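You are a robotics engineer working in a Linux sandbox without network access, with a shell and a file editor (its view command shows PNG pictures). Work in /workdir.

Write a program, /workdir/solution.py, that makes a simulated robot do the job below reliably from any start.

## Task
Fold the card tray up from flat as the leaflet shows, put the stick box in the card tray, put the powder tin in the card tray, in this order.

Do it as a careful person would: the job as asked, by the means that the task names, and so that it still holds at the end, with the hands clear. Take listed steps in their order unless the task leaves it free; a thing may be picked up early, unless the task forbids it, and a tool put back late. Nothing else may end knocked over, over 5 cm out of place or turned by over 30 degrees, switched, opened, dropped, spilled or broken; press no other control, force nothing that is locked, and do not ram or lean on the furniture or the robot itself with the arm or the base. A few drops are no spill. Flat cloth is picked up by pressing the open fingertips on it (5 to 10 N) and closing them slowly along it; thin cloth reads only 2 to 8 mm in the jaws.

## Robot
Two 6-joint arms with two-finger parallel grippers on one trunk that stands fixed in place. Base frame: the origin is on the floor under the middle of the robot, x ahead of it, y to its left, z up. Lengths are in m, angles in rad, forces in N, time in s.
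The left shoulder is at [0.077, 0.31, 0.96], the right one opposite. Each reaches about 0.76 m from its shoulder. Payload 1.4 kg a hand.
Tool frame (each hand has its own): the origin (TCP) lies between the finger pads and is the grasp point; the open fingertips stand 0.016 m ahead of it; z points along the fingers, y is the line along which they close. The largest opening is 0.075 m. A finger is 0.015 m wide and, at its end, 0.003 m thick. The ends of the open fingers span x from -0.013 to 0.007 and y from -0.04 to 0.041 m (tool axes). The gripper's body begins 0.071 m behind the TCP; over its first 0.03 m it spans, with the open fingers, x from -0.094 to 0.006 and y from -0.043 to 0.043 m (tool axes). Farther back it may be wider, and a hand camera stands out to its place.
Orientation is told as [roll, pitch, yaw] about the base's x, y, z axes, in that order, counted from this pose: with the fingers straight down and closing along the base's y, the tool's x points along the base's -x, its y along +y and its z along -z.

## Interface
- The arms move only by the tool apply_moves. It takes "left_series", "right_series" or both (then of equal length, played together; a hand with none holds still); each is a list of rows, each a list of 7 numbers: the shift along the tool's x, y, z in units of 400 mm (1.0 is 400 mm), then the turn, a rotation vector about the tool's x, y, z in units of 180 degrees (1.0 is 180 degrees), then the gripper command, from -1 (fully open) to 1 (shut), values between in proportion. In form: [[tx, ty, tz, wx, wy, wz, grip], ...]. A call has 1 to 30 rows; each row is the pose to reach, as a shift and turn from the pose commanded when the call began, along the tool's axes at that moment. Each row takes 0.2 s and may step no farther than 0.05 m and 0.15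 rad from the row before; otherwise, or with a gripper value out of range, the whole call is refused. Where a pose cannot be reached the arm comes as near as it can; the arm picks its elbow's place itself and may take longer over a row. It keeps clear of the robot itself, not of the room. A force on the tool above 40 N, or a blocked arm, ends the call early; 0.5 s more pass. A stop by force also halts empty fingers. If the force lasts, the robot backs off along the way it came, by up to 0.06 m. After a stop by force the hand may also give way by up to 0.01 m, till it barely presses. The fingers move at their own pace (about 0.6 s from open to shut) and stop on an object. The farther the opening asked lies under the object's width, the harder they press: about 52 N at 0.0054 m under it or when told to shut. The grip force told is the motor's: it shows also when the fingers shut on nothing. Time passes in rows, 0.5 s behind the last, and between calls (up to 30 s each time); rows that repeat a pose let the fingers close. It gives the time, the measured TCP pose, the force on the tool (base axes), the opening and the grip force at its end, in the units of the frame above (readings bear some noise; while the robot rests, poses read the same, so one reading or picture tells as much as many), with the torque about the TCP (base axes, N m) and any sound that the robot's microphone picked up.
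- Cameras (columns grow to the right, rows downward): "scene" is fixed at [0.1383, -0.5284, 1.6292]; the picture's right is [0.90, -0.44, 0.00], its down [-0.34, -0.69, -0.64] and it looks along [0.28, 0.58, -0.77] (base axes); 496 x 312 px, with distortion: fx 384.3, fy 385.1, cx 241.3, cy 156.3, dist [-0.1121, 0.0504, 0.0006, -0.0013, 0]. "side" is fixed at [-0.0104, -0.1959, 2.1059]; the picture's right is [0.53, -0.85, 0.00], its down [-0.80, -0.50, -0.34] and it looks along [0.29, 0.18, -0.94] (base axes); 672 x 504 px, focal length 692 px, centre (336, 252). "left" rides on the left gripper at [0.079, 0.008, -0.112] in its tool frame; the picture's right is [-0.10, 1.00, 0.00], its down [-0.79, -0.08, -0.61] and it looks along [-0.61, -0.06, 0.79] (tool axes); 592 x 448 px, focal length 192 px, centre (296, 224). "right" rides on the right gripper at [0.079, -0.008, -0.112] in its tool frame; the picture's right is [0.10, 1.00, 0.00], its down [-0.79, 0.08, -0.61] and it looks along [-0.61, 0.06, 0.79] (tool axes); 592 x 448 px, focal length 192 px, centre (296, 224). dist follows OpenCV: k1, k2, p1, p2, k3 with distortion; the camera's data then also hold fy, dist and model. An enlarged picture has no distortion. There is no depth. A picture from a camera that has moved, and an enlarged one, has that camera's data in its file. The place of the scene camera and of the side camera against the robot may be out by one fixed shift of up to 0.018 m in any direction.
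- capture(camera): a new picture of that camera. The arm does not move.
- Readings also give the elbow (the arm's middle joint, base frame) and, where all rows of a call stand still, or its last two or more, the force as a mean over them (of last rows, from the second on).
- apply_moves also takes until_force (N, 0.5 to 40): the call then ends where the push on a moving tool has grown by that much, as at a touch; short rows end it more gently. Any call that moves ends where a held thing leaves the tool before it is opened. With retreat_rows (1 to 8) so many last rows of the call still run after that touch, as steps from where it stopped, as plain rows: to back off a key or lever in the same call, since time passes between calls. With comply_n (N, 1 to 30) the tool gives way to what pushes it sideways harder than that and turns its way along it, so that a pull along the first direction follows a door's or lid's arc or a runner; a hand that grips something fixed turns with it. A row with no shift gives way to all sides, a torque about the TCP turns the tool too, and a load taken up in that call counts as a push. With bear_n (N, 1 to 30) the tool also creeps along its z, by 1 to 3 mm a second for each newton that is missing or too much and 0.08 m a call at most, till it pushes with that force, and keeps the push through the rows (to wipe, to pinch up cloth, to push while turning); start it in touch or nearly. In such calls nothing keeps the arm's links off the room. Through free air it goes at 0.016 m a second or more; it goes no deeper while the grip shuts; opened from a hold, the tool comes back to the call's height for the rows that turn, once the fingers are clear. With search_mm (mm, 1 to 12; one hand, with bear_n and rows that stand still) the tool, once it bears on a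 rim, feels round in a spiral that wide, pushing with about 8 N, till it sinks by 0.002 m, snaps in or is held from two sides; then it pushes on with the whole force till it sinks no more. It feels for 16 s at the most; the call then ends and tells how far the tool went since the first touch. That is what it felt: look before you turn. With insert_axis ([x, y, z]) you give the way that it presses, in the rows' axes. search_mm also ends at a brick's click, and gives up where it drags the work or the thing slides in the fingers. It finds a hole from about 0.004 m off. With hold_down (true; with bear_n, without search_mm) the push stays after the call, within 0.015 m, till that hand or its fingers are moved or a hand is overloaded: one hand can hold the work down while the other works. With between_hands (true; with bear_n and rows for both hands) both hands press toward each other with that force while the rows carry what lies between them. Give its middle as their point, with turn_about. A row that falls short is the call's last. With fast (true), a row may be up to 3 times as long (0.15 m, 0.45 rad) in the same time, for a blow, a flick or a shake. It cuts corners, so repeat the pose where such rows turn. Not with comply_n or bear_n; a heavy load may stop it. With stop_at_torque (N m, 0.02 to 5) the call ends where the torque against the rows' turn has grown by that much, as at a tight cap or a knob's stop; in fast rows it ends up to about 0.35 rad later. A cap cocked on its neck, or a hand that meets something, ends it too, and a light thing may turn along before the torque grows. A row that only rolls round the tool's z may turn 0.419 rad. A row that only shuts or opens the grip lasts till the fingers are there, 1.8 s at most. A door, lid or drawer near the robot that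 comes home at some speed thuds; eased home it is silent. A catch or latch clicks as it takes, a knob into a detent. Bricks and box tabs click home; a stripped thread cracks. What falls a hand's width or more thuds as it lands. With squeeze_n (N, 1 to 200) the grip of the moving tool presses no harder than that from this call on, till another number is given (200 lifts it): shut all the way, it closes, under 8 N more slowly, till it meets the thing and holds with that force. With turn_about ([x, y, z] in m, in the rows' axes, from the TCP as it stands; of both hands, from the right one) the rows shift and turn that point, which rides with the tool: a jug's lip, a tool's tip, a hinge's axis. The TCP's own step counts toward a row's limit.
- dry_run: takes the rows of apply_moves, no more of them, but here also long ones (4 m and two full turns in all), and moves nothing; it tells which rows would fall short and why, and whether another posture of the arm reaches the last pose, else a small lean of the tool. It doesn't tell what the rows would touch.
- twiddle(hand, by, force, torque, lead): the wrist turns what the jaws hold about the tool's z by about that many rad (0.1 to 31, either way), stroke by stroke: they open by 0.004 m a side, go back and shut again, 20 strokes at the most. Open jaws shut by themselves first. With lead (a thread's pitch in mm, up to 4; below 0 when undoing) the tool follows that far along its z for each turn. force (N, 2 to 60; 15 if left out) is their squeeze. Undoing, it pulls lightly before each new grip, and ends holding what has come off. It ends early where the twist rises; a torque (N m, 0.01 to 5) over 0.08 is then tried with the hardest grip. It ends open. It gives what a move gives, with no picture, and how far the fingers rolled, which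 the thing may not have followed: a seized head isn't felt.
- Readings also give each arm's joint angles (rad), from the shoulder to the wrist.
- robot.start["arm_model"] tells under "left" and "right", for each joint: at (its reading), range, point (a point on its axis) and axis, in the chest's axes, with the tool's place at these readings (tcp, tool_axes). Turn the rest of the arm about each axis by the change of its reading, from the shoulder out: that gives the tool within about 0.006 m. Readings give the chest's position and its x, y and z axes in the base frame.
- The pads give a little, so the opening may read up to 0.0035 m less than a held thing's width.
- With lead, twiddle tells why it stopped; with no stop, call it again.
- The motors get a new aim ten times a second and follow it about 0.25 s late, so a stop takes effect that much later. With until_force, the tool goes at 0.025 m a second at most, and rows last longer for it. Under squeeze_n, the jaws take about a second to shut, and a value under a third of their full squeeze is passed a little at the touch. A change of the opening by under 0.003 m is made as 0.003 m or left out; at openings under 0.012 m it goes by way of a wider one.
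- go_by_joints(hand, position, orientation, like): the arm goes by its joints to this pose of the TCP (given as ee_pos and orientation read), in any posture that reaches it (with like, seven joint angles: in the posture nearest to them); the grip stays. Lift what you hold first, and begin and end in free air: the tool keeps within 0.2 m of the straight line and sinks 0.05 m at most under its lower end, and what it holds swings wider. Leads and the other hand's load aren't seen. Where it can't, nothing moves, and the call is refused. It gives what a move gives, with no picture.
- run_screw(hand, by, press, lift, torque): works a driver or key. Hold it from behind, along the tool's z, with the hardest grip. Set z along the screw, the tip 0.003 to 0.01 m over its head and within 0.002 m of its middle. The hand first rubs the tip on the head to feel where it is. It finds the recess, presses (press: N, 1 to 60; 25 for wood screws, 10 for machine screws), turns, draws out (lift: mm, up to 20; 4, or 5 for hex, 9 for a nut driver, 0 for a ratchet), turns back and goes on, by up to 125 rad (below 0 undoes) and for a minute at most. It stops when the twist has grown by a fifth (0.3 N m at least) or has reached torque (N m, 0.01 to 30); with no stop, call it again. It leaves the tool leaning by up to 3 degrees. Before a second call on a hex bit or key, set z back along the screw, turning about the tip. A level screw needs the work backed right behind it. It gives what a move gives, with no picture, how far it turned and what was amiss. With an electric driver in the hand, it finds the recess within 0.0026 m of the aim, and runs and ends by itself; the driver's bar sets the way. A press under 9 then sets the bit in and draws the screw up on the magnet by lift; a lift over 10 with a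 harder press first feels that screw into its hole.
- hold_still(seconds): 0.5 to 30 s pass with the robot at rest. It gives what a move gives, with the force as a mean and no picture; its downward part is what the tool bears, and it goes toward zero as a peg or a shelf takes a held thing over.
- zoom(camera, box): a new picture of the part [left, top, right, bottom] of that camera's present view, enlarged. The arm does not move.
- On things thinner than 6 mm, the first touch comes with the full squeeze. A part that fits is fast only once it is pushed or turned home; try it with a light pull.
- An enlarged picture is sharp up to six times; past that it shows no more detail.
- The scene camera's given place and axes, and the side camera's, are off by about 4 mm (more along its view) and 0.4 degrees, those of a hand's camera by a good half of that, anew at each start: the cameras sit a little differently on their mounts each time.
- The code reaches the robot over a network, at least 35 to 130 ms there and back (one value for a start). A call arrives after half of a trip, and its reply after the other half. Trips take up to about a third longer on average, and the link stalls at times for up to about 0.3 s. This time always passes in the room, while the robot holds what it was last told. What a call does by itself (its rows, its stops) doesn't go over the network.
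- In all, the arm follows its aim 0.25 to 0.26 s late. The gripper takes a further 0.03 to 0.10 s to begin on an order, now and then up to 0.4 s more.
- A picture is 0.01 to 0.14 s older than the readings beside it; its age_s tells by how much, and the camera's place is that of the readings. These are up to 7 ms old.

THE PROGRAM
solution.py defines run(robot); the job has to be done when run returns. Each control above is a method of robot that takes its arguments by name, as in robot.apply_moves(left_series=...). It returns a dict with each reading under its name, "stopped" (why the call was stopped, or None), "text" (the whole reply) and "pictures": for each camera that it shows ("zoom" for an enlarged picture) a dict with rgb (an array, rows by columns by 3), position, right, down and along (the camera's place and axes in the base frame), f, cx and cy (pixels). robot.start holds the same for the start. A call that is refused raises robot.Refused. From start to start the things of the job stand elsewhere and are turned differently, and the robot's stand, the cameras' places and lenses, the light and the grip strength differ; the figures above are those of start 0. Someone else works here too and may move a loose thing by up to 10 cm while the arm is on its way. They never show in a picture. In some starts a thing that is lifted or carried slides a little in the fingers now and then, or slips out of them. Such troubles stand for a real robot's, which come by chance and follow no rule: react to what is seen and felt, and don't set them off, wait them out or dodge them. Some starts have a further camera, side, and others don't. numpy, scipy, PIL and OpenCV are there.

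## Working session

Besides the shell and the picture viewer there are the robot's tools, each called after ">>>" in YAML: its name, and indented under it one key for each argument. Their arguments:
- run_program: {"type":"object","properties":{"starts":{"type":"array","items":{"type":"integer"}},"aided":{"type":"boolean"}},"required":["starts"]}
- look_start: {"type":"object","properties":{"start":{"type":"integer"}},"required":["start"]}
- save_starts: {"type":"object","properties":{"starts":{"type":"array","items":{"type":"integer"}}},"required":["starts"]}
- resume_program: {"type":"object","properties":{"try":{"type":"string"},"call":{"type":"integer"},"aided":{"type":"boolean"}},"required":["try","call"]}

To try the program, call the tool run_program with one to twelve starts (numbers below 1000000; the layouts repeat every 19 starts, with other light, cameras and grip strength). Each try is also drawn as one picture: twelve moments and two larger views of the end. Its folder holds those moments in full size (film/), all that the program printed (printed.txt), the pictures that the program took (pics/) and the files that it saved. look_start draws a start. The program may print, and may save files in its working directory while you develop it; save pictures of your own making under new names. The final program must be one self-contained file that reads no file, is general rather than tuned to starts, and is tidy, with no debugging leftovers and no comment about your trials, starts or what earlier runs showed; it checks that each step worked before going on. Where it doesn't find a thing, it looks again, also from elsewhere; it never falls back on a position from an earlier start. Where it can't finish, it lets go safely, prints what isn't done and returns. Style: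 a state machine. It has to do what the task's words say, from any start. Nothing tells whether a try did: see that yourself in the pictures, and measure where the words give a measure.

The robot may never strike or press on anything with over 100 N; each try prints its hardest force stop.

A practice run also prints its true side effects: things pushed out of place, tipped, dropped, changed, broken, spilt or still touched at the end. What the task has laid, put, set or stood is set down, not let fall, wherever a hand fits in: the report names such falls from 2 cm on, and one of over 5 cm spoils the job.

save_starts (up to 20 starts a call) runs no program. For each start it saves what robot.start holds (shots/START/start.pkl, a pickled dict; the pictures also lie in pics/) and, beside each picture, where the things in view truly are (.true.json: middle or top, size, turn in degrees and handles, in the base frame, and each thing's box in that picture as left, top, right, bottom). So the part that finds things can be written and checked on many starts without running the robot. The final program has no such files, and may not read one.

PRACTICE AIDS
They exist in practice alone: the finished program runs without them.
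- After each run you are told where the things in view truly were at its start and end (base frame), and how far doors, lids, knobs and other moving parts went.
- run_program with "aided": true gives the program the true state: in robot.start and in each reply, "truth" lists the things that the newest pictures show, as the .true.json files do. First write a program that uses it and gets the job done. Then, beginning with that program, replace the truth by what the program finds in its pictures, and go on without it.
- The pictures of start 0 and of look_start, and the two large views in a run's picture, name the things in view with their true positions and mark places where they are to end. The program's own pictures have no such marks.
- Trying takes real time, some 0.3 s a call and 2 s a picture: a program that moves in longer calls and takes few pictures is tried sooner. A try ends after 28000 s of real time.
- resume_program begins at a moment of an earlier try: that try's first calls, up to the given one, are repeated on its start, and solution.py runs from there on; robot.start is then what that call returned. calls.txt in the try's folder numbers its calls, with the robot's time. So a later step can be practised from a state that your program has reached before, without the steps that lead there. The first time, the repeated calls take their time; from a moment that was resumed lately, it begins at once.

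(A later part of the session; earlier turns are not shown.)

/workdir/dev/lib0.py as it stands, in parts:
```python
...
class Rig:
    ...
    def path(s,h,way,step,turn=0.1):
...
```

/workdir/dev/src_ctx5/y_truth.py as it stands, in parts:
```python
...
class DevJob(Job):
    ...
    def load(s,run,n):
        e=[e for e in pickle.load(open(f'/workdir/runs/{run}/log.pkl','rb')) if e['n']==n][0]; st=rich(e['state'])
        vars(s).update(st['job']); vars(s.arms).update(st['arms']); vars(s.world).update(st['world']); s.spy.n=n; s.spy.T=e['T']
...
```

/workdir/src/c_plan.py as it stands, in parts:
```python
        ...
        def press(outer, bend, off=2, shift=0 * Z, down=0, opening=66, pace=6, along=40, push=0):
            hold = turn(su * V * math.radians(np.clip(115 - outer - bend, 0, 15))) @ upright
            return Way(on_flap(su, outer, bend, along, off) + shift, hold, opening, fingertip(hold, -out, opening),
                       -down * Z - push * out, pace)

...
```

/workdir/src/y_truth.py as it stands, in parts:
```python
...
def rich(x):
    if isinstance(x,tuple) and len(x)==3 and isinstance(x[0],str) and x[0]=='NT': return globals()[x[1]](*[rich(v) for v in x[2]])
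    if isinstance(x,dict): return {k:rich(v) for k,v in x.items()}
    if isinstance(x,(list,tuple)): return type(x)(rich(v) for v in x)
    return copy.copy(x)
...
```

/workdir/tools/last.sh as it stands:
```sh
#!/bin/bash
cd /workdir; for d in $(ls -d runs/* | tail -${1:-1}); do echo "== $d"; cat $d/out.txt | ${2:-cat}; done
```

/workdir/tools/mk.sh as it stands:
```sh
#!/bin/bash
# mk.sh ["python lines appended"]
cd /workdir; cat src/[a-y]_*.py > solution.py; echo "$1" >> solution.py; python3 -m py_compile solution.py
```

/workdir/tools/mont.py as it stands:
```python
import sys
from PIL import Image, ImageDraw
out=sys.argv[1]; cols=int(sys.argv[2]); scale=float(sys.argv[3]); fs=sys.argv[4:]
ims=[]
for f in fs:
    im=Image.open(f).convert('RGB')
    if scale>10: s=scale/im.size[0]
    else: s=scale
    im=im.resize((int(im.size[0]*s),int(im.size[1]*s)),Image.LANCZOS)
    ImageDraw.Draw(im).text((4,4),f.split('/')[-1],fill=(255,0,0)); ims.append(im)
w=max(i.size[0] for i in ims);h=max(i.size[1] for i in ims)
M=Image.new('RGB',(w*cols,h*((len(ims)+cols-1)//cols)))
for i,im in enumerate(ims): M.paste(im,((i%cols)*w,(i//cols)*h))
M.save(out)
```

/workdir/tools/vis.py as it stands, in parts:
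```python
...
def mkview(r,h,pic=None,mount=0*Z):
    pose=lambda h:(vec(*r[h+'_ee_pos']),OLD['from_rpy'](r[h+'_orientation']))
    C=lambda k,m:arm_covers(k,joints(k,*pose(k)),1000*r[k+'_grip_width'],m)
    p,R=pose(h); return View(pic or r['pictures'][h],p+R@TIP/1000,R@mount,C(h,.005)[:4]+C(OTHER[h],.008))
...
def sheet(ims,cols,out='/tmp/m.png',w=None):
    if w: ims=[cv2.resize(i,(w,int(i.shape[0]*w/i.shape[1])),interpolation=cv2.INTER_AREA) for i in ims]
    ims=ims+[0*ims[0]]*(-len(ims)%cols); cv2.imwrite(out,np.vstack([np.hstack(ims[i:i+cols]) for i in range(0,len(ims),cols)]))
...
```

>>> run_program:
  starts: [4,5]
  aided: true

```text
start 4: the program ran to its end; ended at 470 s after 152 calls; force stops 0; side effects: card tray back is still touched; picture: runs/062_start4/film.png
truly, at the start (base frame, m): card tray middle [0.451, 0.072, 0.751], turned -66.0 degrees; stick box middle [0.415, 0.39, 0.761], turned 8.0 degrees; card tray inside top [0.454, 0.074, 0.753], turned -66.0 degrees; powder tin middle [0.582, -0.193, 0.772], turned 118.0 degrees; card tray left front ear middle [0.309, 0.157, 0.751], turned to 0.0 degrees (shut 90.0, open 0.0); card tray left outer wall middle [0.394, 0.198, 0.751], turned to 0.0 degrees (shut 90.0, open 0.0); card tray left wall top middle [0.381, 0.227, 0.751], turned to 0.0 degrees (shut 90.0, open 0.0); card tray left inner wall middle [0.368, 0.256, 0.751], turned to 0.0 degrees (shut 90.0, open 0.0); card tray front wall middle [0.363, 0.033, 0.751], turned to 0.0 degrees (shut 90.0, open 0.0); card tray left back ear middle [0.482, 0.234, 0.751], turned to 0.0 degrees (shut 90.0, open 0.0); card tray back wall middle [0.538, 0.111, 0.751], turned to 0.0 degrees (shut 90.0, open 0.0);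 card tray right front ear middle [0.42, -0.089, 0.751], turned to 0.0 degrees (shut 90.0, open 0.0); card tray right outer wall middle [0.507, -0.053, 0.751], turned to 0.0 degrees (shut 90.0, open 0.0); card tray right wall top middle [0.52, -0.083, 0.751], turned to 0.0 degrees (shut 90.0, open 0.0); card tray right back ear middle [0.592, -0.012, 0.751], turned to 0.0 degrees (shut 90.0, open 0.0); card tray right inner wall middle [0.533, -0.112, 0.751], turned to 0.0 degrees (shut 90.0, open 0.0)
truly, at the end (base frame, m): card tray middle [0.383, 0.012, 0.751], turned -91.0 degrees; stick box middle [0.415, 0.39, 0.761], turned 8.0 degrees; card tray inside top [0.387, 0.012, 0.753], turned -91.0 degrees; powder tin middle [0.582, -0.193, 0.772], turned 118.0 degrees; card tray left back ear middle [0.459, 0.145, 0.779], turned to -12.6 degrees (shut 90.0, open 0.0); card tray back wall middle [0.45, 0.011, 0.78], turned to 89.1 degrees (shut 90.0, open 0.0); card tray left outer wall middle [0.386, 0.15, 0.752], turned to 0.9 degrees (shut 90.0, open 0.0); card tray left wall top middle [0.386, 0.182, 0.752], turned to 0.4 degrees (shut 90.0, open 0.0); card tray left inner wall middle [0.387, 0.214, 0.753], turned to 0.2 degrees (shut 90.0, open 0.0); card tray left front ear middle [0.309, 0.147, 0.778], turned to -13.2 degrees (shut 90.0, open 0.0); card tray front wall middle [0.313, 0.013, 0.78], turned to 81.5 degrees (shut 90.0, open 0.0); card tray right back ear middle [0.419, -0.095, 0.779], turned to 86.4 degrees (shut 90.0, open 0.0); card tray right outer wall middle [0.381, -0.115, 0.774], turned to 50.7 degrees (shut 90.0, open 0.0); card tray right front ear middle [0.34, -0.097, 0.783], turned to 80.4 degrees (shut 90.0, open 0.0); card tray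 right wall top middle [0.381, -0.134, 0.799], turned to 18.9 degrees (shut 90.0, open 0.0); card tray right inner wall middle [0.381, -0.145, 0.829], turned to 1.4 degrees (shut 90.0, open 0.0)
truly, parts that move: card tray left front ear turns from 90 (shut) to 0 (open) degrees: 0 at the start, -27.9 to 0 on the way, -13.2 at the end; card tray left outer wall turns from 90 (shut) to 0 (open) degrees: 0 at the start, 0 to 2.6 on the way, 0.9 at the end; card tray left wall top turns from 90 (shut) to 0 (open) degrees: 0 at the start, 0 to 0.4 on the way, 0.4 at the end; card tray left inner wall turns from 90 (shut) to 0 (open) degrees: 0 at the start, 0 to 0.2 on the way, 0.2 at the end; card tray front wall turns from 90 (shut) to 0 (open) degrees: 0 at the start, 0 to 146.7 on the way, 81.5 at the end; card tray left back ear turns from 90 (shut) to 0 (open) degrees: 0 at the start, -27.3 to 0 on the way, -12.6 at the end; card tray back wall turns from 90 (shut) to 0 (open) degrees: 0 at the start, 0 to 146.1 on the way, 89.1 at the end; card tray right front ear turns from 90 (shut) to 0 (open) degrees: 0 at the start, -27.9 to 132.5 on the way, 80.4 at the end
survey: the box or the tin is not to be seen

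start 5: the program ran to its end; ended at 63 s after 36 calls; force stops 0; side effects: none; picture: runs/062_start5/film.png
truly, at the start (base frame, m): card tray middle [0.373, -0.013, 0.735], turned -64.0 degrees; stick box middle [0.359, 0.296, 0.744], turned 16.0 degrees; card tray inside top [0.376, -0.011, 0.736], turned -64.0 degrees; powder tin middle [0.518, -0.302, 0.755], turned -42.0 degrees; card tray left back ear middle [0.398, 0.15, 0.735], turned to 0.0 degrees (shut 90.0, open 0.0); card tray left wall top middle [0.298, 0.14, 0.735], turned to 0.0 degrees (shut 90.0, open 0.0); card tray left inner wall middle [0.284, 0.169, 0.735], turned to 0.0 degrees (shut 90.0, open 0.0); card tray left outer wall middle [0.312, 0.111, 0.735], turned to 0.0 degrees (shut 90.0, open 0.0); card tray left front ear middle [0.229, 0.067, 0.735], turned to 0.0 degrees (shut 90.0, open 0.0); card tray back wall middle [0.459, 0.029, 0.735], turned to 0.0 degrees (shut 90.0, open 0.0); card tray front wall middle [0.287, -0.055, 0.735], turned to 0.0 degrees (shut 90.0, open 0.0); leaflet middle [0.664, 0.018, 0.866], turned -78.0 degrees; card tray right back ear middle [0.516, -0.092, 0.735], turned to 0.0 degrees (shut 90.0, open 0.0); card tray right outer wall middle [0.433, -0.136, 0.735], turned to 0.0 degrees (shut 90.0, open 0.0); card tray right front ear middle [0.347, -0.175, 0.735], turned to 0.0 degrees (shut 90.0, open 0.0); card tray right wall top middle [0.447, -0.165, 0.735], turned to 0.0 degrees (shut 90.0, open 0.0)
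truly, at the end (base frame, m): card tray middle [0.373, -0.013, 0.735], turned -64.0 degrees; stick box middle [0.359, 0.296, 0.744], turned 16.0 degrees; card tray inside top [0.376, -0.011, 0.736], turned -64.0 degrees; powder tin middle [0.518, -0.302, 0.755], turned -42.0 degrees; card tray right front ear middle [0.347, -0.175, 0.735], turned to 0.0 degrees (shut 90.0, open 0.0); card tray left inner wall middle [0.284, 0.169, 0.735], turned to 0.0 degrees (shut 90.0, open 0.0); card tray right inner wall middle [0.461, -0.194, 0.735], turned to 0.0 degrees (shut 90.0, open 0.0); card tray left back ear middle [0.398, 0.15, 0.735], turned to 0.0 degrees (shut 90.0, open 0.0); card tray right wall top middle [0.447, -0.165, 0.735], turned to 0.0 degrees (shut 90.0, open 0.0); card tray left wall top middle [0.298, 0.14, 0.735], turned to 0.0 degrees (shut 90.0, open 0.0); card tray right outer wall middle [0.433, -0.136, 0.735], turned to 0.0 degrees (shut 90.0, open 0.0); card tray left outer wall middle [0.312, 0.111, 0.735], turned to 0.0 degrees (shut 90.0, open 0.0); card tray front wall middle [0.287, -0.055, 0.735], turned to 0.0 degrees (shut 90.0, open 0.0); card tray left front ear middle [0.229, 0.067, 0.735], turned to 0.0 degrees (shut 90.0, open 0.0); card tray right back ear middle [0.516, -0.092, 0.735], turned to 0.0 degrees (shut 90.0, open 0.0); card tray back wall middle [0.459, 0.029, 0.735], turned to 0.0 degrees (shut 90.0, open 0.0)
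truly, parts that move: card tray left back ear turns from 90 (shut) to 0 (open) degrees: 0 at the start, 0 to 0 on the way, 0 at the end; card tray left wall top turns from 90 (shut) to 0 (open) degrees: 0 at the start, 0 to 0 on the way, 0 at the end; card tray left inner wall turns from 90 (shut) to 0 (open) degrees: 0 at the start, 0 to 0 on the way, 0 at the end; card tray left outer wall turns from 90 (shut) to 0 (open) degrees: 0 at the start, 0 to 0 on the way, 0 at the end; card tray left front ear turns from 90 (shut) to 0 (open) degrees: 0 at the start, 0 to 0 on the way, 0 at the end; card tray back wall turns from 90 (shut) to 0 (open) degrees: 0 at the start, 0 to 0 on the way, 0 at the end; card tray front wall turns from 90 (shut) to 0 (open) degrees: 0 at the start, 0 to 0 on the way, 0 at the end; card tray right back ear turns from 90 (shut) to 0 (open) degrees: 0 at the start, 0 to 0 on the way, 0 at the end
survey: the box or the tin is not to be seen
survey: the box or the tin is not to be seen
```

```bash
cd /workdir && tools/last.sh 2
```

```text
== runs/062_start4
0 survey TROUBLE 12 the box or the tin is not to be seen | W 0 0 @[451 72] 24
12 recover | W 0 0 @[451 72] 24 
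12 survey | W 0 0 @[451 72] 24 
 30 r ERR e--=105/-0
 42 l ERR w-=83/75 w+=16/29 tray[6 6 -8]
 44 l ERR w+=17/29 tray[3 6 -5]
 51 r ERR w+=17/29 tray[3 -12 1]
20 crease_walls room 20 r [75 -135]180[12 -5] pin [0 91]61[-14 0] | W 44 29 @[391 5] 0 ERR w+=17/29 tray[2 -10 1] powder tin[12 3 1]
 53 r ERR w+=19/29
 55 r ERR w+=20/29
 59 l ERR o+=21/0 t+=65/-0 i+=65/-0
51 fold_wall -1 room 18 l [-80 -122]0[0 -10] pin [50 0]90[37 0] | W 87 29 L e -13 0 R e -13 0 @[391 5] 0 ERR o+=21/0 t+=65/-0 i+=65/-0
67 fold_wall 1 room 18 r [80 134]180[0 0] pin [-50 -20]120[-23 -13] | W 87 87 L e -13 -13 R e -13 -13 @[392 4] 0 
86 fold_ear 1 -1 room 19 r [146 -97]-177[14 -23] pin [-80 -68]-1[-12 -4] | W 86 87 L e -13 -13 R e 78 -13 @[389 3] -1 
105 fold_ear 1 1 room 19 r [140 103]146[29 8] pin [-80 68]0[0 4] | W 86 84 L e -13 -13 R e 78 81 @[386 3] -1 
 152 r ERR tray[8 2 0]
127 raise_end 1 room 8 r [238 0]90[24 0] pin [-80 66]0[-24 0] | W 82 89 L e -13 -13 o 1 0 0 R e 80 86 o 51 19 1 @[383 12] -1 ERR o+=57/51 e++=74/86 tray[6 2 0]
237, in run
 state[0](*state[1:])
 ~~~~~~~~^^^^^^^^^^^^
 File "solution.py", line 1503, in <lambda>
 old=getattr(cls,name); g=lambda s,*a,**k:f(old,s,*a,**k); g.__name__=name; setattr(cls,name,g)
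 ~^^^^^^^^^^^^^^
 File "solution.py", line 1524, in _
 try: old(s,*a)
 ~~~^^^^^^
 File "solution.py", line 1376, in roll_end
 plan = self.world.plan(roll_strokes(su, self.world.folds), TRAY_GRIPS, held=hands.hold)
 File "solution.py", line 669, in plan
 for cost, hand, ways in strokes:
 ^^^^^^^
 File "solution.py", line 485, in roll_strokes
 ways += [press(risen, slope - risen, down=1, along=along, push=1)] * (slope > outer + bend)
 ~~~~~~~~~~~~~~~~~~~~~~~~~~~~~~~~~~~~~~~~~~~~~~~~~~~~~~~~~~~^~~~~~~~~~~~~~~~~~~~~~~~
TypeError: can't multiply sequence by non-int of type 'numpy.bool'

END 152 sim 470 real 606 cpu 84
== runs/062_start5
0 survey TROUBLE 12 the box or the tin is not to be seen | W 0 0 @[373 -13] 26
12 recover | W 0 0 @[373 -13] 26 ERR stick box[17 7 0]
12 survey TROUBLE 24 the box or the tin is not to be seen | W 0 0 @[373 -13] 26
24 recover | W 0 0 @[373 -13] 26 
24 survey TROUBLE 36 the box or the tin is not to be seen | W 0 0 @[373 -13] 26
END 36 sim 63 real 72 cpu 32
```

```bash
cd /workdir && python3 - <<'E'
s=open('src/c_plan.py').read()
s=s.replace("""            ways += [press(risen, slope - risen, down=1, along=along, push=1)] * (slope > outer + bend)
""","""            if slope > outer + bend:
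                ways.append(press(risen, slope - risen, down=1, along=along, push=1))
""")
open('src/c_plan.py','w').write(s)
E
tools/mk.sh "STATE=('062_start4',152); MAX_TROUBLE=2"; ls runs/062_start5/pics; python3 tools/mont.py /tmp/m.png 2 700 $(ls runs/062_start5/pics/*.png | head -6); cat tools/vis.py tools/surv.py
```

```text
000_left.json
000_left.png
000_right.json
000_right.png
000_scene.json
000_scene.png
000_side.json
000_side.png
003_left.json
003_left.png
004_right.json
004_right.png
008_left.json
008_left.png
009_right.json
009_right.png
013_left.json
013_left.png
014_right.json
014_right.png
018_left.json
018_left.png
019_right.json
019_right.png
023_left.json
023_left.png
024_right.json
024_right.png
028_left.json
028_left.png
029_right.json
029_right.png
033_left.json
033_left.png
034_right.json
034_right.png
038_left.json
038_left.png
039_right.json
039_right.png
043_left.json
043_left.png
044_right.json
044_right.png
# offline helpers for vision tests
import glob,sys,pickle,time,os,json
exec(''.join(open(f).read() for f in sorted(glob.glob('/workdir/src/[a-y]_*.py'))))
def mkview(r,h,pic=None,mount=0*Z):
    pose=lambda h:(vec(*r[h+'_ee_pos']),OLD['from_rpy'](r[h+'_orientation']))
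    C=lambda k,m:arm_covers(k,joints(k,*pose(k)),1000*r[k+'_grip_width'],m)
    p,R=pose(h); return View(pic or r['pictures'][h],p+R@TIP/1000,R@mount,C(h,.005)[:4]+C(OTHER[h],.008))
def samples(runs):
    for run in runs:
        try: L=pickle.load(open(run+'/log.pkl','rb'))
        except Exception: continue
        last=None
        for e in L:
            r=e['r']
            if 'left_ee_pos' in r: last=r
            for h in HANDS:
                if h in r.get('pictures',{}) and last and 'T' in e:
                    yield f"{os.path.basename(run)[:3]}@{e['n']}{h[0]}",h,last,mkview(last,h,r['pictures'][h]),Frame(*OLD['tray_truth'](e['T'])),dict.fromkeys(HINGES,0.)|true_folds(e['T']),e['T']
def draw(fit,name='',k=2):
    im=fit.view.rgb[...,::-1].copy(); im[np.isnan(fit.view.tones[...,0]),0]=160; o=cv2.resize(im,None,fx=k,fy=k,interpolation=cv2.INTER_CUBIC); m=fit.match(1)
    for p,n,s in zip(m.pixels,m.normal,m.strength.max(1)):
        c=(p+.5)*k-.5; t=vec(-n[1],n[0])*2*k; cv2.line(o,tuple(((c-t)*8).astype(int)),tuple(((c+t)*8).astype(int)),(0,255,0) if s>.33 else (0,0,255),1,cv2.LINE_AA,3)
    cv2.putText(o,name,(5,25),0,.8,(255,0,0),2); return o
def sheet(ims,cols,out='/tmp/m.png',w=None):
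    if w: ims=[cv2.resize(i,(w,int(i.shape[0]*w/i.shape[1])),interpolation=cv2.INTER_AREA) for i in ims]
    ims=ims+[0*ims[0]]*(-len(ims)%cols); cv2.imwrite(out,np.vstack([np.hstack(ims[i:i+cols]) for i in range(0,len(ims),cols)]))
def shot(s):
    r=pickle.load(open(f'/workdir/shots/{s}/start.pkl','rb'))
    return r,{t['name']:t for f in glob.glob(f'/workdir/shots/{s}/pics/*.true.json') for t in json.load(open(f))['things']}
def topdown(sights,z,k=400):
    P=np.stack(np.meshgrid(1-np.arange(.9*k)/k,.65-np.arange(1.3*k)/k,[z],indexing='ij'),-1)[:,:,0]; acc=0; n=1e-6
    for v,c in sights:
        px=v.pixels(c,P).astype(np.float32); m=np.isfinite(v.at(c,P)[...,:1]); acc=acc+cv2.remap(v.rgb[...,::-1],px,None,cv2.INTER_LINEAR)*1.*m; n=n+m
    return (acc/n).astype(np.uint8).copy(),lambda p:(int((.65-p[1])*k),int((1-p[0])*k))
exec(open('/workdir/tools/vis.py').read())
from multiprocessing import Pool
cv2.setNumThreads(1)
def one(s):
    r,T=shot(s); t=time.time(); folds=dict.fromkeys(HINGES,0.); fits=[]; true=Frame(*OLD['tray_truth'](T))
    for h in HANDS:
        v=mkview(r,h); 
        try: fits.append(max((Fit(v,NO_ERROR,p,folds,vec(5,5,5,2.5,2.5,2.5,30,30,8,8,*[.1]*12)).refine() for p in likely_places(v,NO_ERROR,Frame(vec(.46,0,.742),yawed(-90)),folds,.26,48)),key=lambda f:f.score))
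        except Trouble: pass
    best=max(fits,key=lambda f:f.score); tray=true
    fits=[Fit(f.view,NO_ERROR,tray,folds,vec(7,7,7,3,3,3,.1,.1,.1,.1,*[.1]*12)).refine() for f in fits]
    sights=[(f.view,f.view.camera(f.state()[0])) for f in fits if f.found.mean()>.5]
    o=f'{s}'
    sc,leaf=find_leaflet(sights,tray); o+=f' leaf {sc:.2f} {((leaf.pos-T["leaflet"]["centre"])*1000).round()} {(heading(leaf.rot[:,0])-T["leaflet"]["yaw"]+90)%180-90:.0f}' if 'leaflet' in T else f' leaf {sc:.2f}'
    rims=find_rims(sights,tray); o+=f' rims {len(rims)}'; d=true.pos-tray.pos; pickle.dump(plain((leaf._replace(pos=leaf.pos+d),[x._replace(pos=x.pos+d) for x in rims])),open(f'/workdir/shots/{s}/table.pkl','wb'))
    im,px=topdown(sights,tray.pos[2],300)
    for f in rims: cv2.line(im,px(f.pos+f.rot@U*.3),px(f.pos-f.rot@U*.3),(0,0,255),1)
    foot=leaf.pos-leaf.rot[:,2]*leaf.half[2]; cv2.line(im,px(foot+leaf.rot@U*.21),px(foot-leaf.rot@U*.21),(255,0,0),1)
    W=World(); W.tray=tray; W.rims=rims; W.things[LEAFLET]=leaf; E=Eyes(None,W); CONVINCING.update({BOX:0,TIN:0})
    for n in SIZES:
        E.locate(n,sights,.6); b=W.things[n]; sc=find_thing(sights,n,(b.pos-b.half*Z)[None])[0]; o+=f' {n[:3]} {sc:.2f} {((b.pos-tray.pos+true.pos-T[n]["centre"])*1000).round()[:2]}' if n in T else ''
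        cv2.circle(im,px(b.pos),6,(0,255,0),1)
    cv2.putText(im,str(s),(5,20),0,.6,(255,0,0),2)
    return o.replace('. ',' ').replace('.]',']')+' %.0fs'%(time.time()-t),im
R=Pool(2).map(one,eval(sys.argv[1]))
import re
for o,_ in R: print(re.sub(' +',' ',o))
sheet([x[1] for x in R[:20]],5)
```

View /tmp/m.png

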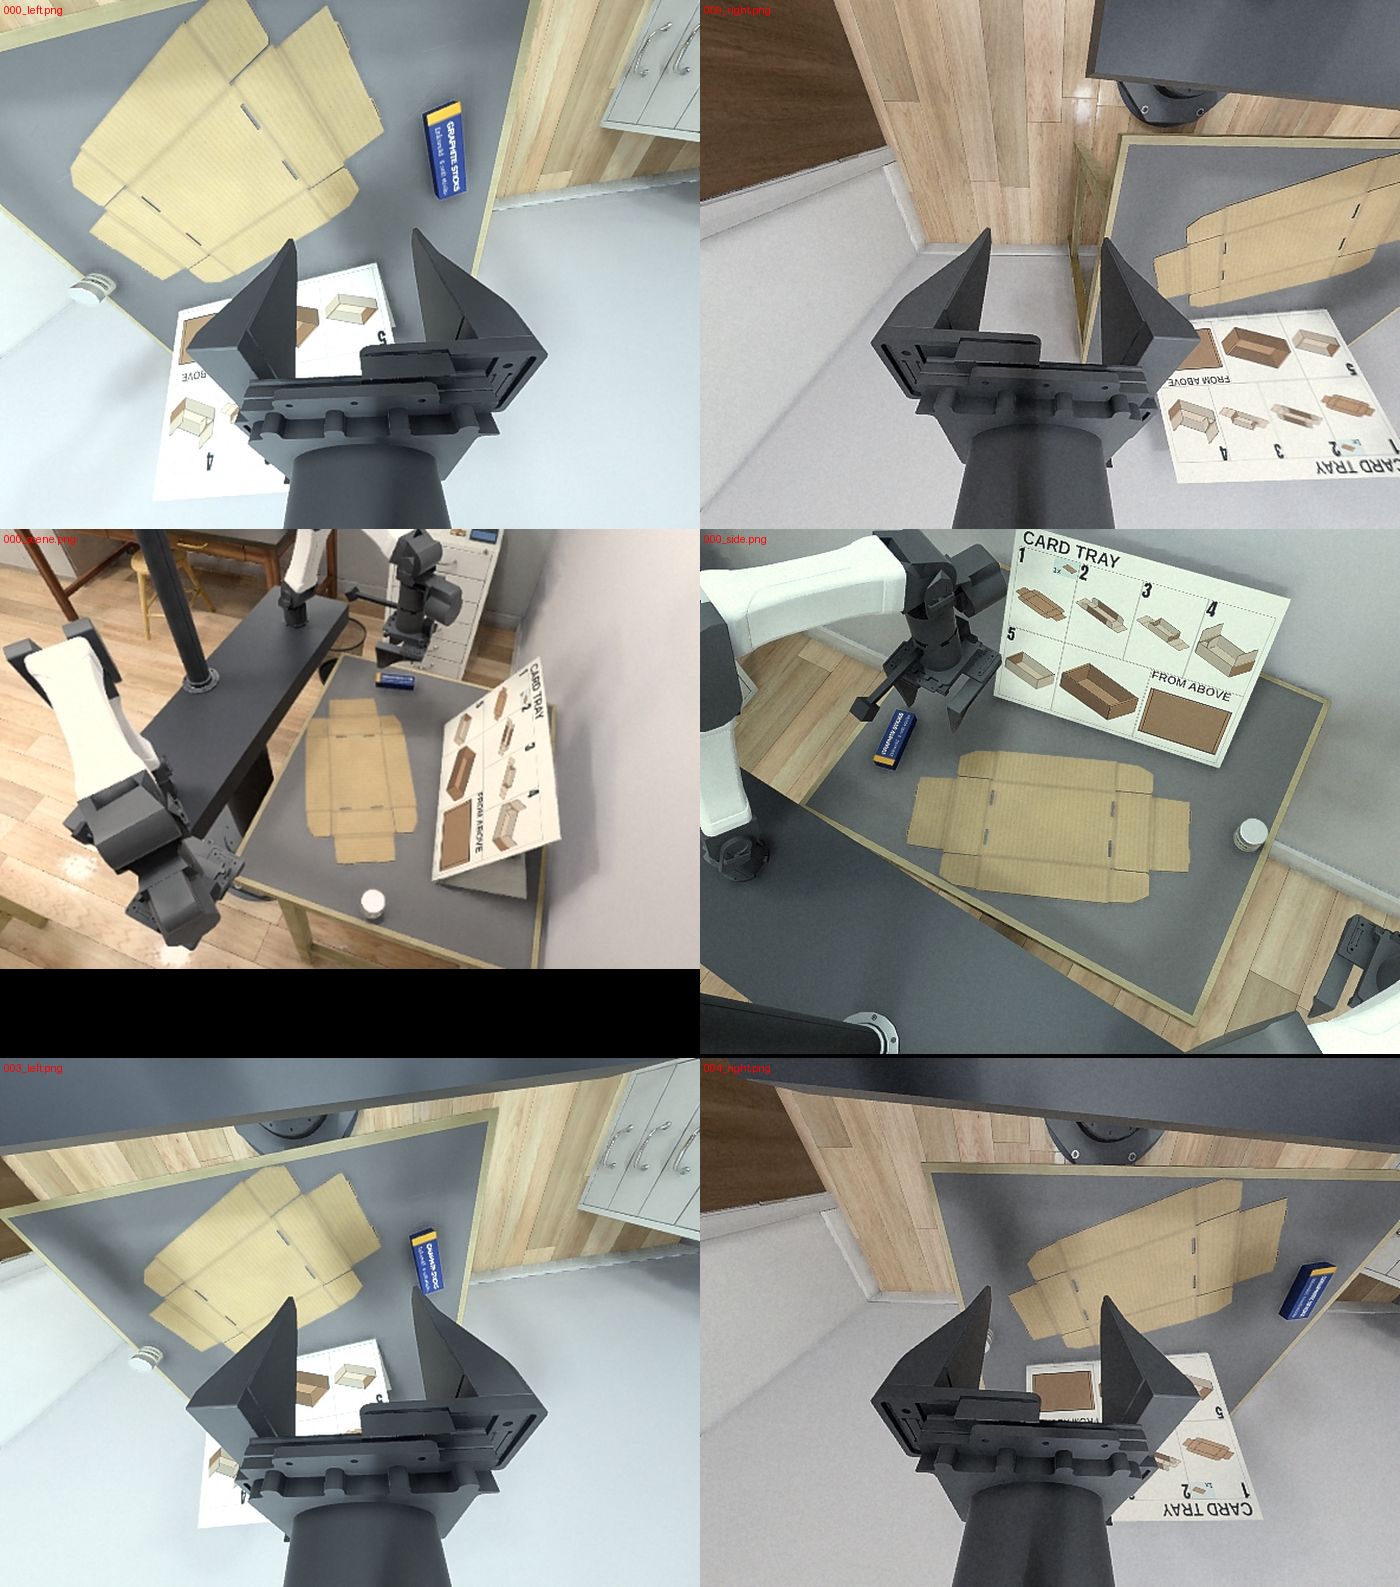

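>>> resume_program:
  try: "062_start4"
  call: 152
  aided: true

```text
start 4: the program ran to its end; ended at 1281 s after 295 calls; force stops 0; side effects: none; picture: runs/063_start4/film.png
truly, at the start (base frame, m): card tray middle [0.451, 0.072, 0.751], turned -66.0 degrees; stick box middle [0.415, 0.39, 0.761], turned 8.0 degrees; card tray inside top [0.454, 0.074, 0.753], turned -66.0 degrees; powder tin middle [0.582, -0.193, 0.772], turned 118.0 degrees; card tray left front ear middle [0.309, 0.157, 0.751], turned to 0.0 degrees (shut 90.0, open 0.0); card tray left outer wall middle [0.394, 0.198, 0.751], turned to 0.0 degrees (shut 90.0, open 0.0); card tray left wall top middle [0.381, 0.227, 0.751], turned to 0.0 degrees (shut 90.0, open 0.0); card tray left inner wall middle [0.368, 0.256, 0.751], turned to 0.0 degrees (shut 90.0, open 0.0); card tray front wall middle [0.363, 0.033, 0.751], turned to 0.0 degrees (shut 90.0, open 0.0); card tray left back ear middle [0.482, 0.234, 0.751], turned to 0.0 degrees (shut 90.0, open 0.0); card tray back wall middle [0.538, 0.111, 0.751], turned to 0.0 degrees (shut 90.0, open 0.0); card tray right front ear middle [0.42, -0.089, 0.751], turned to 0.0 degrees (shut 90.0, open 0.0); card tray right outer wall middle [0.507, -0.053, 0.751], turned to 0.0 degrees (shut 90.0, open 0.0); card tray right wall top middle [0.52, -0.083, 0.751], turned to 0.0 degrees (shut 90.0, open 0.0); card tray right back ear middle [0.592, -0.012, 0.751], turned to 0.0 degrees (shut 90.0, open 0.0); card tray right inner wall middle [0.533, -0.112, 0.751], turned to 0.0 degrees (shut 90.0, open 0.0)
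truly, at the end (base frame, m): card tray middle [0.385, -0.002, 0.751], turned -89.0 degrees; stick box middle [0.378, 0.023, 0.764], turned 90.0 degrees; card tray inside top [0.389, -0.002, 0.753], turned -89.0 degrees; powder tin middle [0.382, -0.064, 0.775], turned -153.0 degrees; card tray right wall top middle [0.386, -0.108, 0.809], turned to 90.1 degrees (shut 90.0, open 0.0); card tray left wall top middle [0.383, 0.103, 0.809], turned to 88.0 degrees (shut 90.0, open 0.0); card tray right front ear middle [0.349, -0.108, 0.779], turned to 89.6 degrees (shut 90.0, open 0.0); card tray left front ear middle [0.346, 0.102, 0.779], turned to 89.6 degrees (shut 90.0, open 0.0); card tray right outer wall middle [0.386, -0.111, 0.78], turned to 89.5 degrees (shut 90.0, open 0.0); card tray left outer wall middle [0.383, 0.106, 0.78], turned to 89.5 degrees (shut 90.0, open 0.0); card tray right inner wall middle [0.386, -0.104, 0.781], turned to 89.2 degrees (shut 90.0, open 0.0); card tray left inner wall middle [0.383, 0.099, 0.781], turned to 91.3 degrees (shut 90.0, open 0.0); card tray right back ear middle [0.423, -0.107, 0.779], turned to 89.6 degrees (shut 90.0, open 0.0); card tray left back ear middle [0.42, 0.103, 0.779], turned to 89.6 degrees (shut 90.0, open 0.0); card tray front wall middle [0.318, -0.003, 0.78], turned to 89.4 degrees (shut 90.0, open 0.0); card tray back wall middle [0.451, -0.001, 0.78], turned to 90.5 degrees (shut 90.0, open 0.0)
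truly, parts that move: card tray left front ear turns from 90 (shut) to 0 (open) degrees: 0 at the start, -27.9 to 131.6 on the way, 89.6 at the end; card tray left outer wall turns from 90 (shut) to 0 (open) degrees: 0 at the start, 0 to 90.5 on the way, 89.5 at the end; card tray left wall top turns from 90 (shut) to 0 (open) degrees: 0 at the start, 0 to 99.7 on the way, 88 at the end; card tray left inner wall turns from 90 (shut) to 0 (open) degrees: 0 at the start, 0 to 111.4 on the way, 91.3 at the end; card tray front wall turns from 90 (shut) to 0 (open) degrees: 0 at the start, 0 to 146.7 on the way, 89.4 at the end; card tray left back ear turns from 90 (shut) to 0 (open) degrees: 0 at the start, -27.3 to 138.7 on the way, 89.6 at the end; card tray back wall turns from 90 (shut) to 0 (open) degrees: 0 at the start, 0 to 146.1 on the way, 90.5 at the end; card tray right front ear turns from 90 (shut) to 0 (open) degrees: 0 at the start, -27.9 to 132.5 on the way, 89.6 at the end
clear_away: the stick box does not stay in one place
Done.
```

```bash
cd /workdir && tools/last.sh 1
```

```text
== runs/063_start4
 163 HEARD click, click
152 roll_end 1 room 12 r [190 0]90[15 0] pin [-80 66]0[-24 0] | W 88 89 L e -13 -13 o 1 0 0 R e 90 90 o 90 80 99 @[383 11] -1 
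173 seat_end 1 room 20 r [104 0]180[0 0] | W 88 89 L e -13 -13 o 1 0 0 R e 90 90 o 90 89 91 @[383 11] -0 
189 fold_ear -1 -1 room 16 l [-147 -96]-3[-14 -23] pin [80 -68]-179[12 -4] | W 88 89 L e 78 -13 o 1 0 0 R e 90 90 o 90 89 91 @[381 12] 0 
 218 l ERR t+=75/89 i+=75/91
 226 l ERR tray[2 6 -2]
204 fold_ear -1 1 room 20 l [-140 104]34[-29 8] pin [80 68]180[0 4] | W 88 89 L e 77 82 o 1 0 0 R e 90 90 o 90 89 91 @[383 11] 1 tilt 4 ERR i+=78/91 tray[1 5 -2]
226 roll_end 1 room 20 r [113 0]90[0 0] pin [-70 -66]0[-12 0] | W 91 89 L e 77 82 R e 90 90 o 90 89 91 @[386 11] 1 
255 seat_end 1 room 20 r [104 0]180[0 0] | W 91 89 L e 77 82 R e 90 90 o 90 90 89 @[386 11] 1 
 280 l ERR e+-=1/90 e++=-3/90
271 raise_end -1 room 8 l [-238 0]90[-24 0] pin [80 66]180[24 0] | W 88 90 L e 85 87 o 50 18 1 R e 90 90 o 90 90 89 @[385 2] 1 ERR e+-=1/90 e++=-3/90
 294 l ERR e+-=3/90 e++=-3/90
 300 HEARD click, click
289 roll_end -1 room 8 l [-194 0]90[-15 0] pin [80 66]180[24 0] | W 89 91 L e 90 90 o 90 80 99 R e 90 90 o 90 90 89 @[384 0] 2 ERR e+-=3/90 e++=-3/90
310 seat_end -1 room 20 l [-104 0]0[0 0] | W 89 90 L e 90 90 o 90 88 91 R e 90 90 o 90 90 89 @[384 -2] 1 ERR e+-=3/90 e++=-3/90
 337 l ERR e+-=3/90 o+=6/90 t+=35/90 e++=-3/90 i+=35/89
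326 pack stick box | W 89 90 L e 90 90 o 90 88 91 R e 90 90 o 90 90 89 @[385 -2] 1 ERR e+-=3/90 o+=6/90 t+=35/90 e++=-3/90 i+=35/89 stick box[2 -12 -3]
 365 r ERR e-+=115/90
 371 l ERR e-+=114/90
343 clear_away stick box TROUBLE 381 the stick box does not stay in one place | W 89 90 L e 90 90 o 90 88 91 R e 90 90 o 90 90 89 @[385 -2] 1
381 recover | W 89 90 L e 90 90 o 90 88 91 R e 90 90 o 90 90 89 @[385 -2] 1 ERR e-+=114/90
 400 r ERR e--=-15/90 o-=-4/90 t-=8/88 i-=8/91 e-+=-9/90
391 pack powder tin | W 89 90 L e 90 90 o 90 88 91 R e 90 90 o 90 90 89 @[385 -2] 1 ERR e--=-15/90 o-=-4/90 t-=8/88 i-=8/91 e-+=-9/90
 410 l ERR e-+=-9/90
 412 r ERR e-+=113/90
406 clear_away stick box | W 89 90 L e 90 90 o 90 88 91 R e 90 90 o 90 90 89 @[384 -2] 1 ERR e-+=113/90
431 pack stick box | W 89 90 L e 90 90 o 90 88 91 R e 90 90 o 90 90 89 @[385 -2] 1 
END 447 sim 1281 real 986 cpu 125
```

```bash
cd /workdir; python3 tools/mont.py /tmp/m.png 3 500 runs/062_start5/pics/{008_left,009_right,013_left,014_right}.png runs/062_start4/pics/{009_right,014_right}.png; cat runs/062_start5/pics/008_left.json; head -12 runs/062_start5/calls.txt; ls runs/063_start4/pics | head -8; head -3 runs/063_start4/calls.txt
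```

```text
{"position": [0.1794, 0.1783, 1.1377], "right": [0.0847, 0.9958, 0.0349], "down": [0.456, -0.0699, 0.8873], "along": [0.8859, -0.0592, -0.4599], "f": 192.1, "cx": 296.0, "cy": 224.0, "age_s": 0.026}1 1.4 s apply_moves
2 4.0 s apply_moves
3 4.1 s capture
4 5.8 s capture
5 8.5 s apply_moves
6 10.1 s apply_moves
7 10.2 s capture
8 10.7 s capture
9 16.5 s apply_moves
10 18.5 s apply_moves
11 18.6 s capture
12 19.1 s capture
188_right.json
188_right.png
192_right.json
192_right.png
194_right.json
194_right.png
211_right.json
211_right.png
1 1.0 s apply_moves
2 3.5 s apply_moves
3 3.7 s capture
```

View /tmp/m.png

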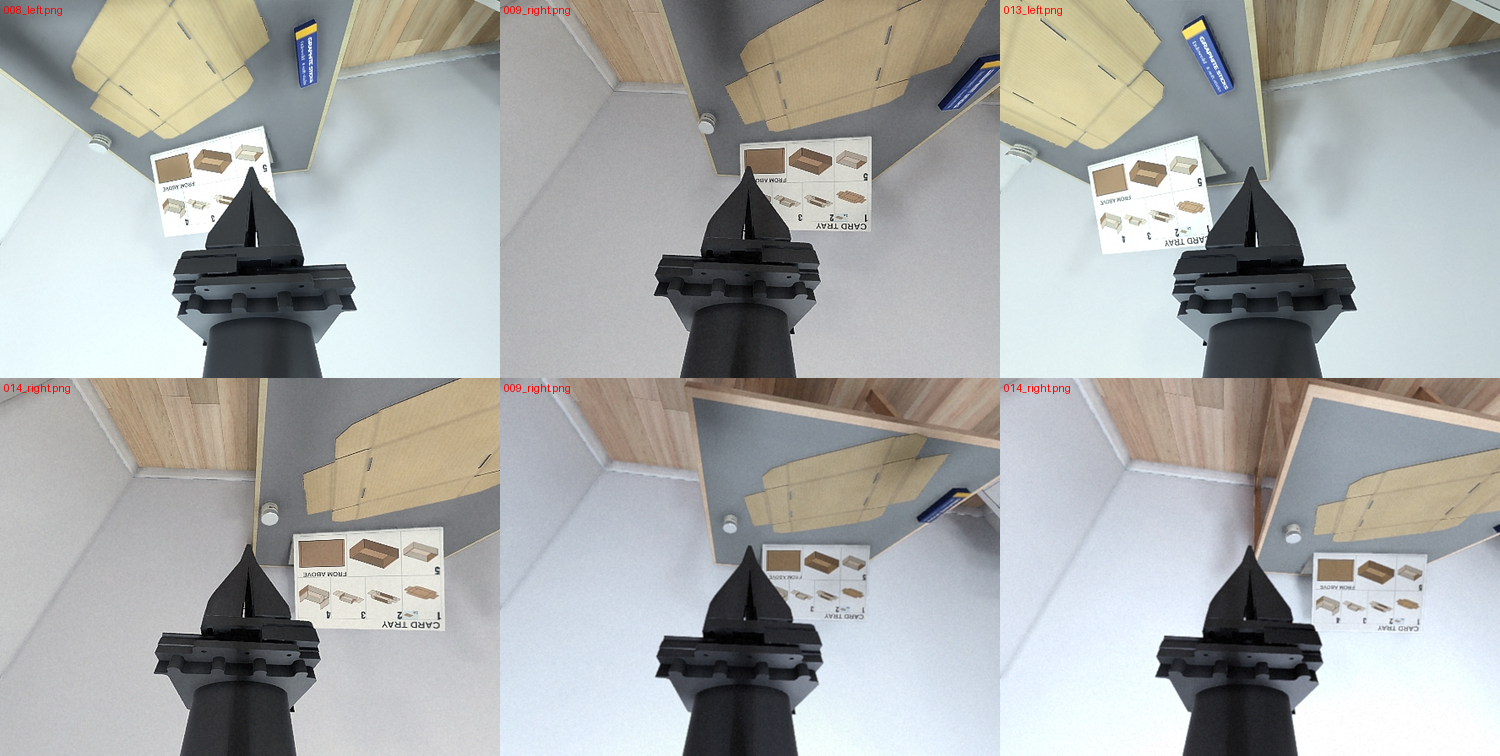

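```bash
cd /workdir && cat >> tools/vis.py <<'E'
def captures(run):
    """(call entry, hand, View, state before look or None) for new-style runs"""
    run=glob.glob(f'/workdir/runs/{run}')[0]; L=pickle.load(open(run+'/log.pkl','rb')); looks={n:s for n,h,s in L['looks']}
    caps=[e for e in L['log'] if e['name']=='capture']
    files=[f for f in sorted(glob.glob(run+'/pics/*.png'),key=lambda f:int(os.path.basename(f).split('_')[0])) if not os.path.basename(f).startswith('000')][-len(caps):]
    mounts=rich(L['marks'][max(L['marks'])]['eyes'])['mount']; last=None; k=0
    for e in L['log']:
        if 'left_ee_pos' in e['r']: last=e['r']
        if e['name']=='capture':
            h=list(e['r']['pictures'])[0]; f=files[k]; k+=1; assert h in f,(f,h)
            if h not in HANDS: continue
            yield e,h,(lambda last=last,h=h,e=e,f=f:mkview(last,h,e['r']['pictures'][h]|dict(rgb=cv2.imread(f)[...,::-1].copy()),mounts[h])),(rich(looks[e['n']]) if e['n'] in looks else None),f
E
cat > tools/pics.py <<'E'
exec(open('/workdir/tools/vis.py').read())
# pics.py run "calls" cols width
want=eval(sys.argv[2]); ims=[]
for e,h,v,st,f in captures(sys.argv[1]):
    if e['n'] in want:
        im=cv2.imread(f); cv2.putText(im,f"{e['n']}{h[0]} {e['state']}",(5,20),0,.7,(0,0,255),2); ims.append(im)
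sheet(ims,int(sys.argv[3]),w=int(sys.argv[4]))
E
python3 tools/pics.py 063_start4 "list(range(326,343))+list(range(391,406))+list(range(431,447))" 3 520
```

```text
(no output)
```

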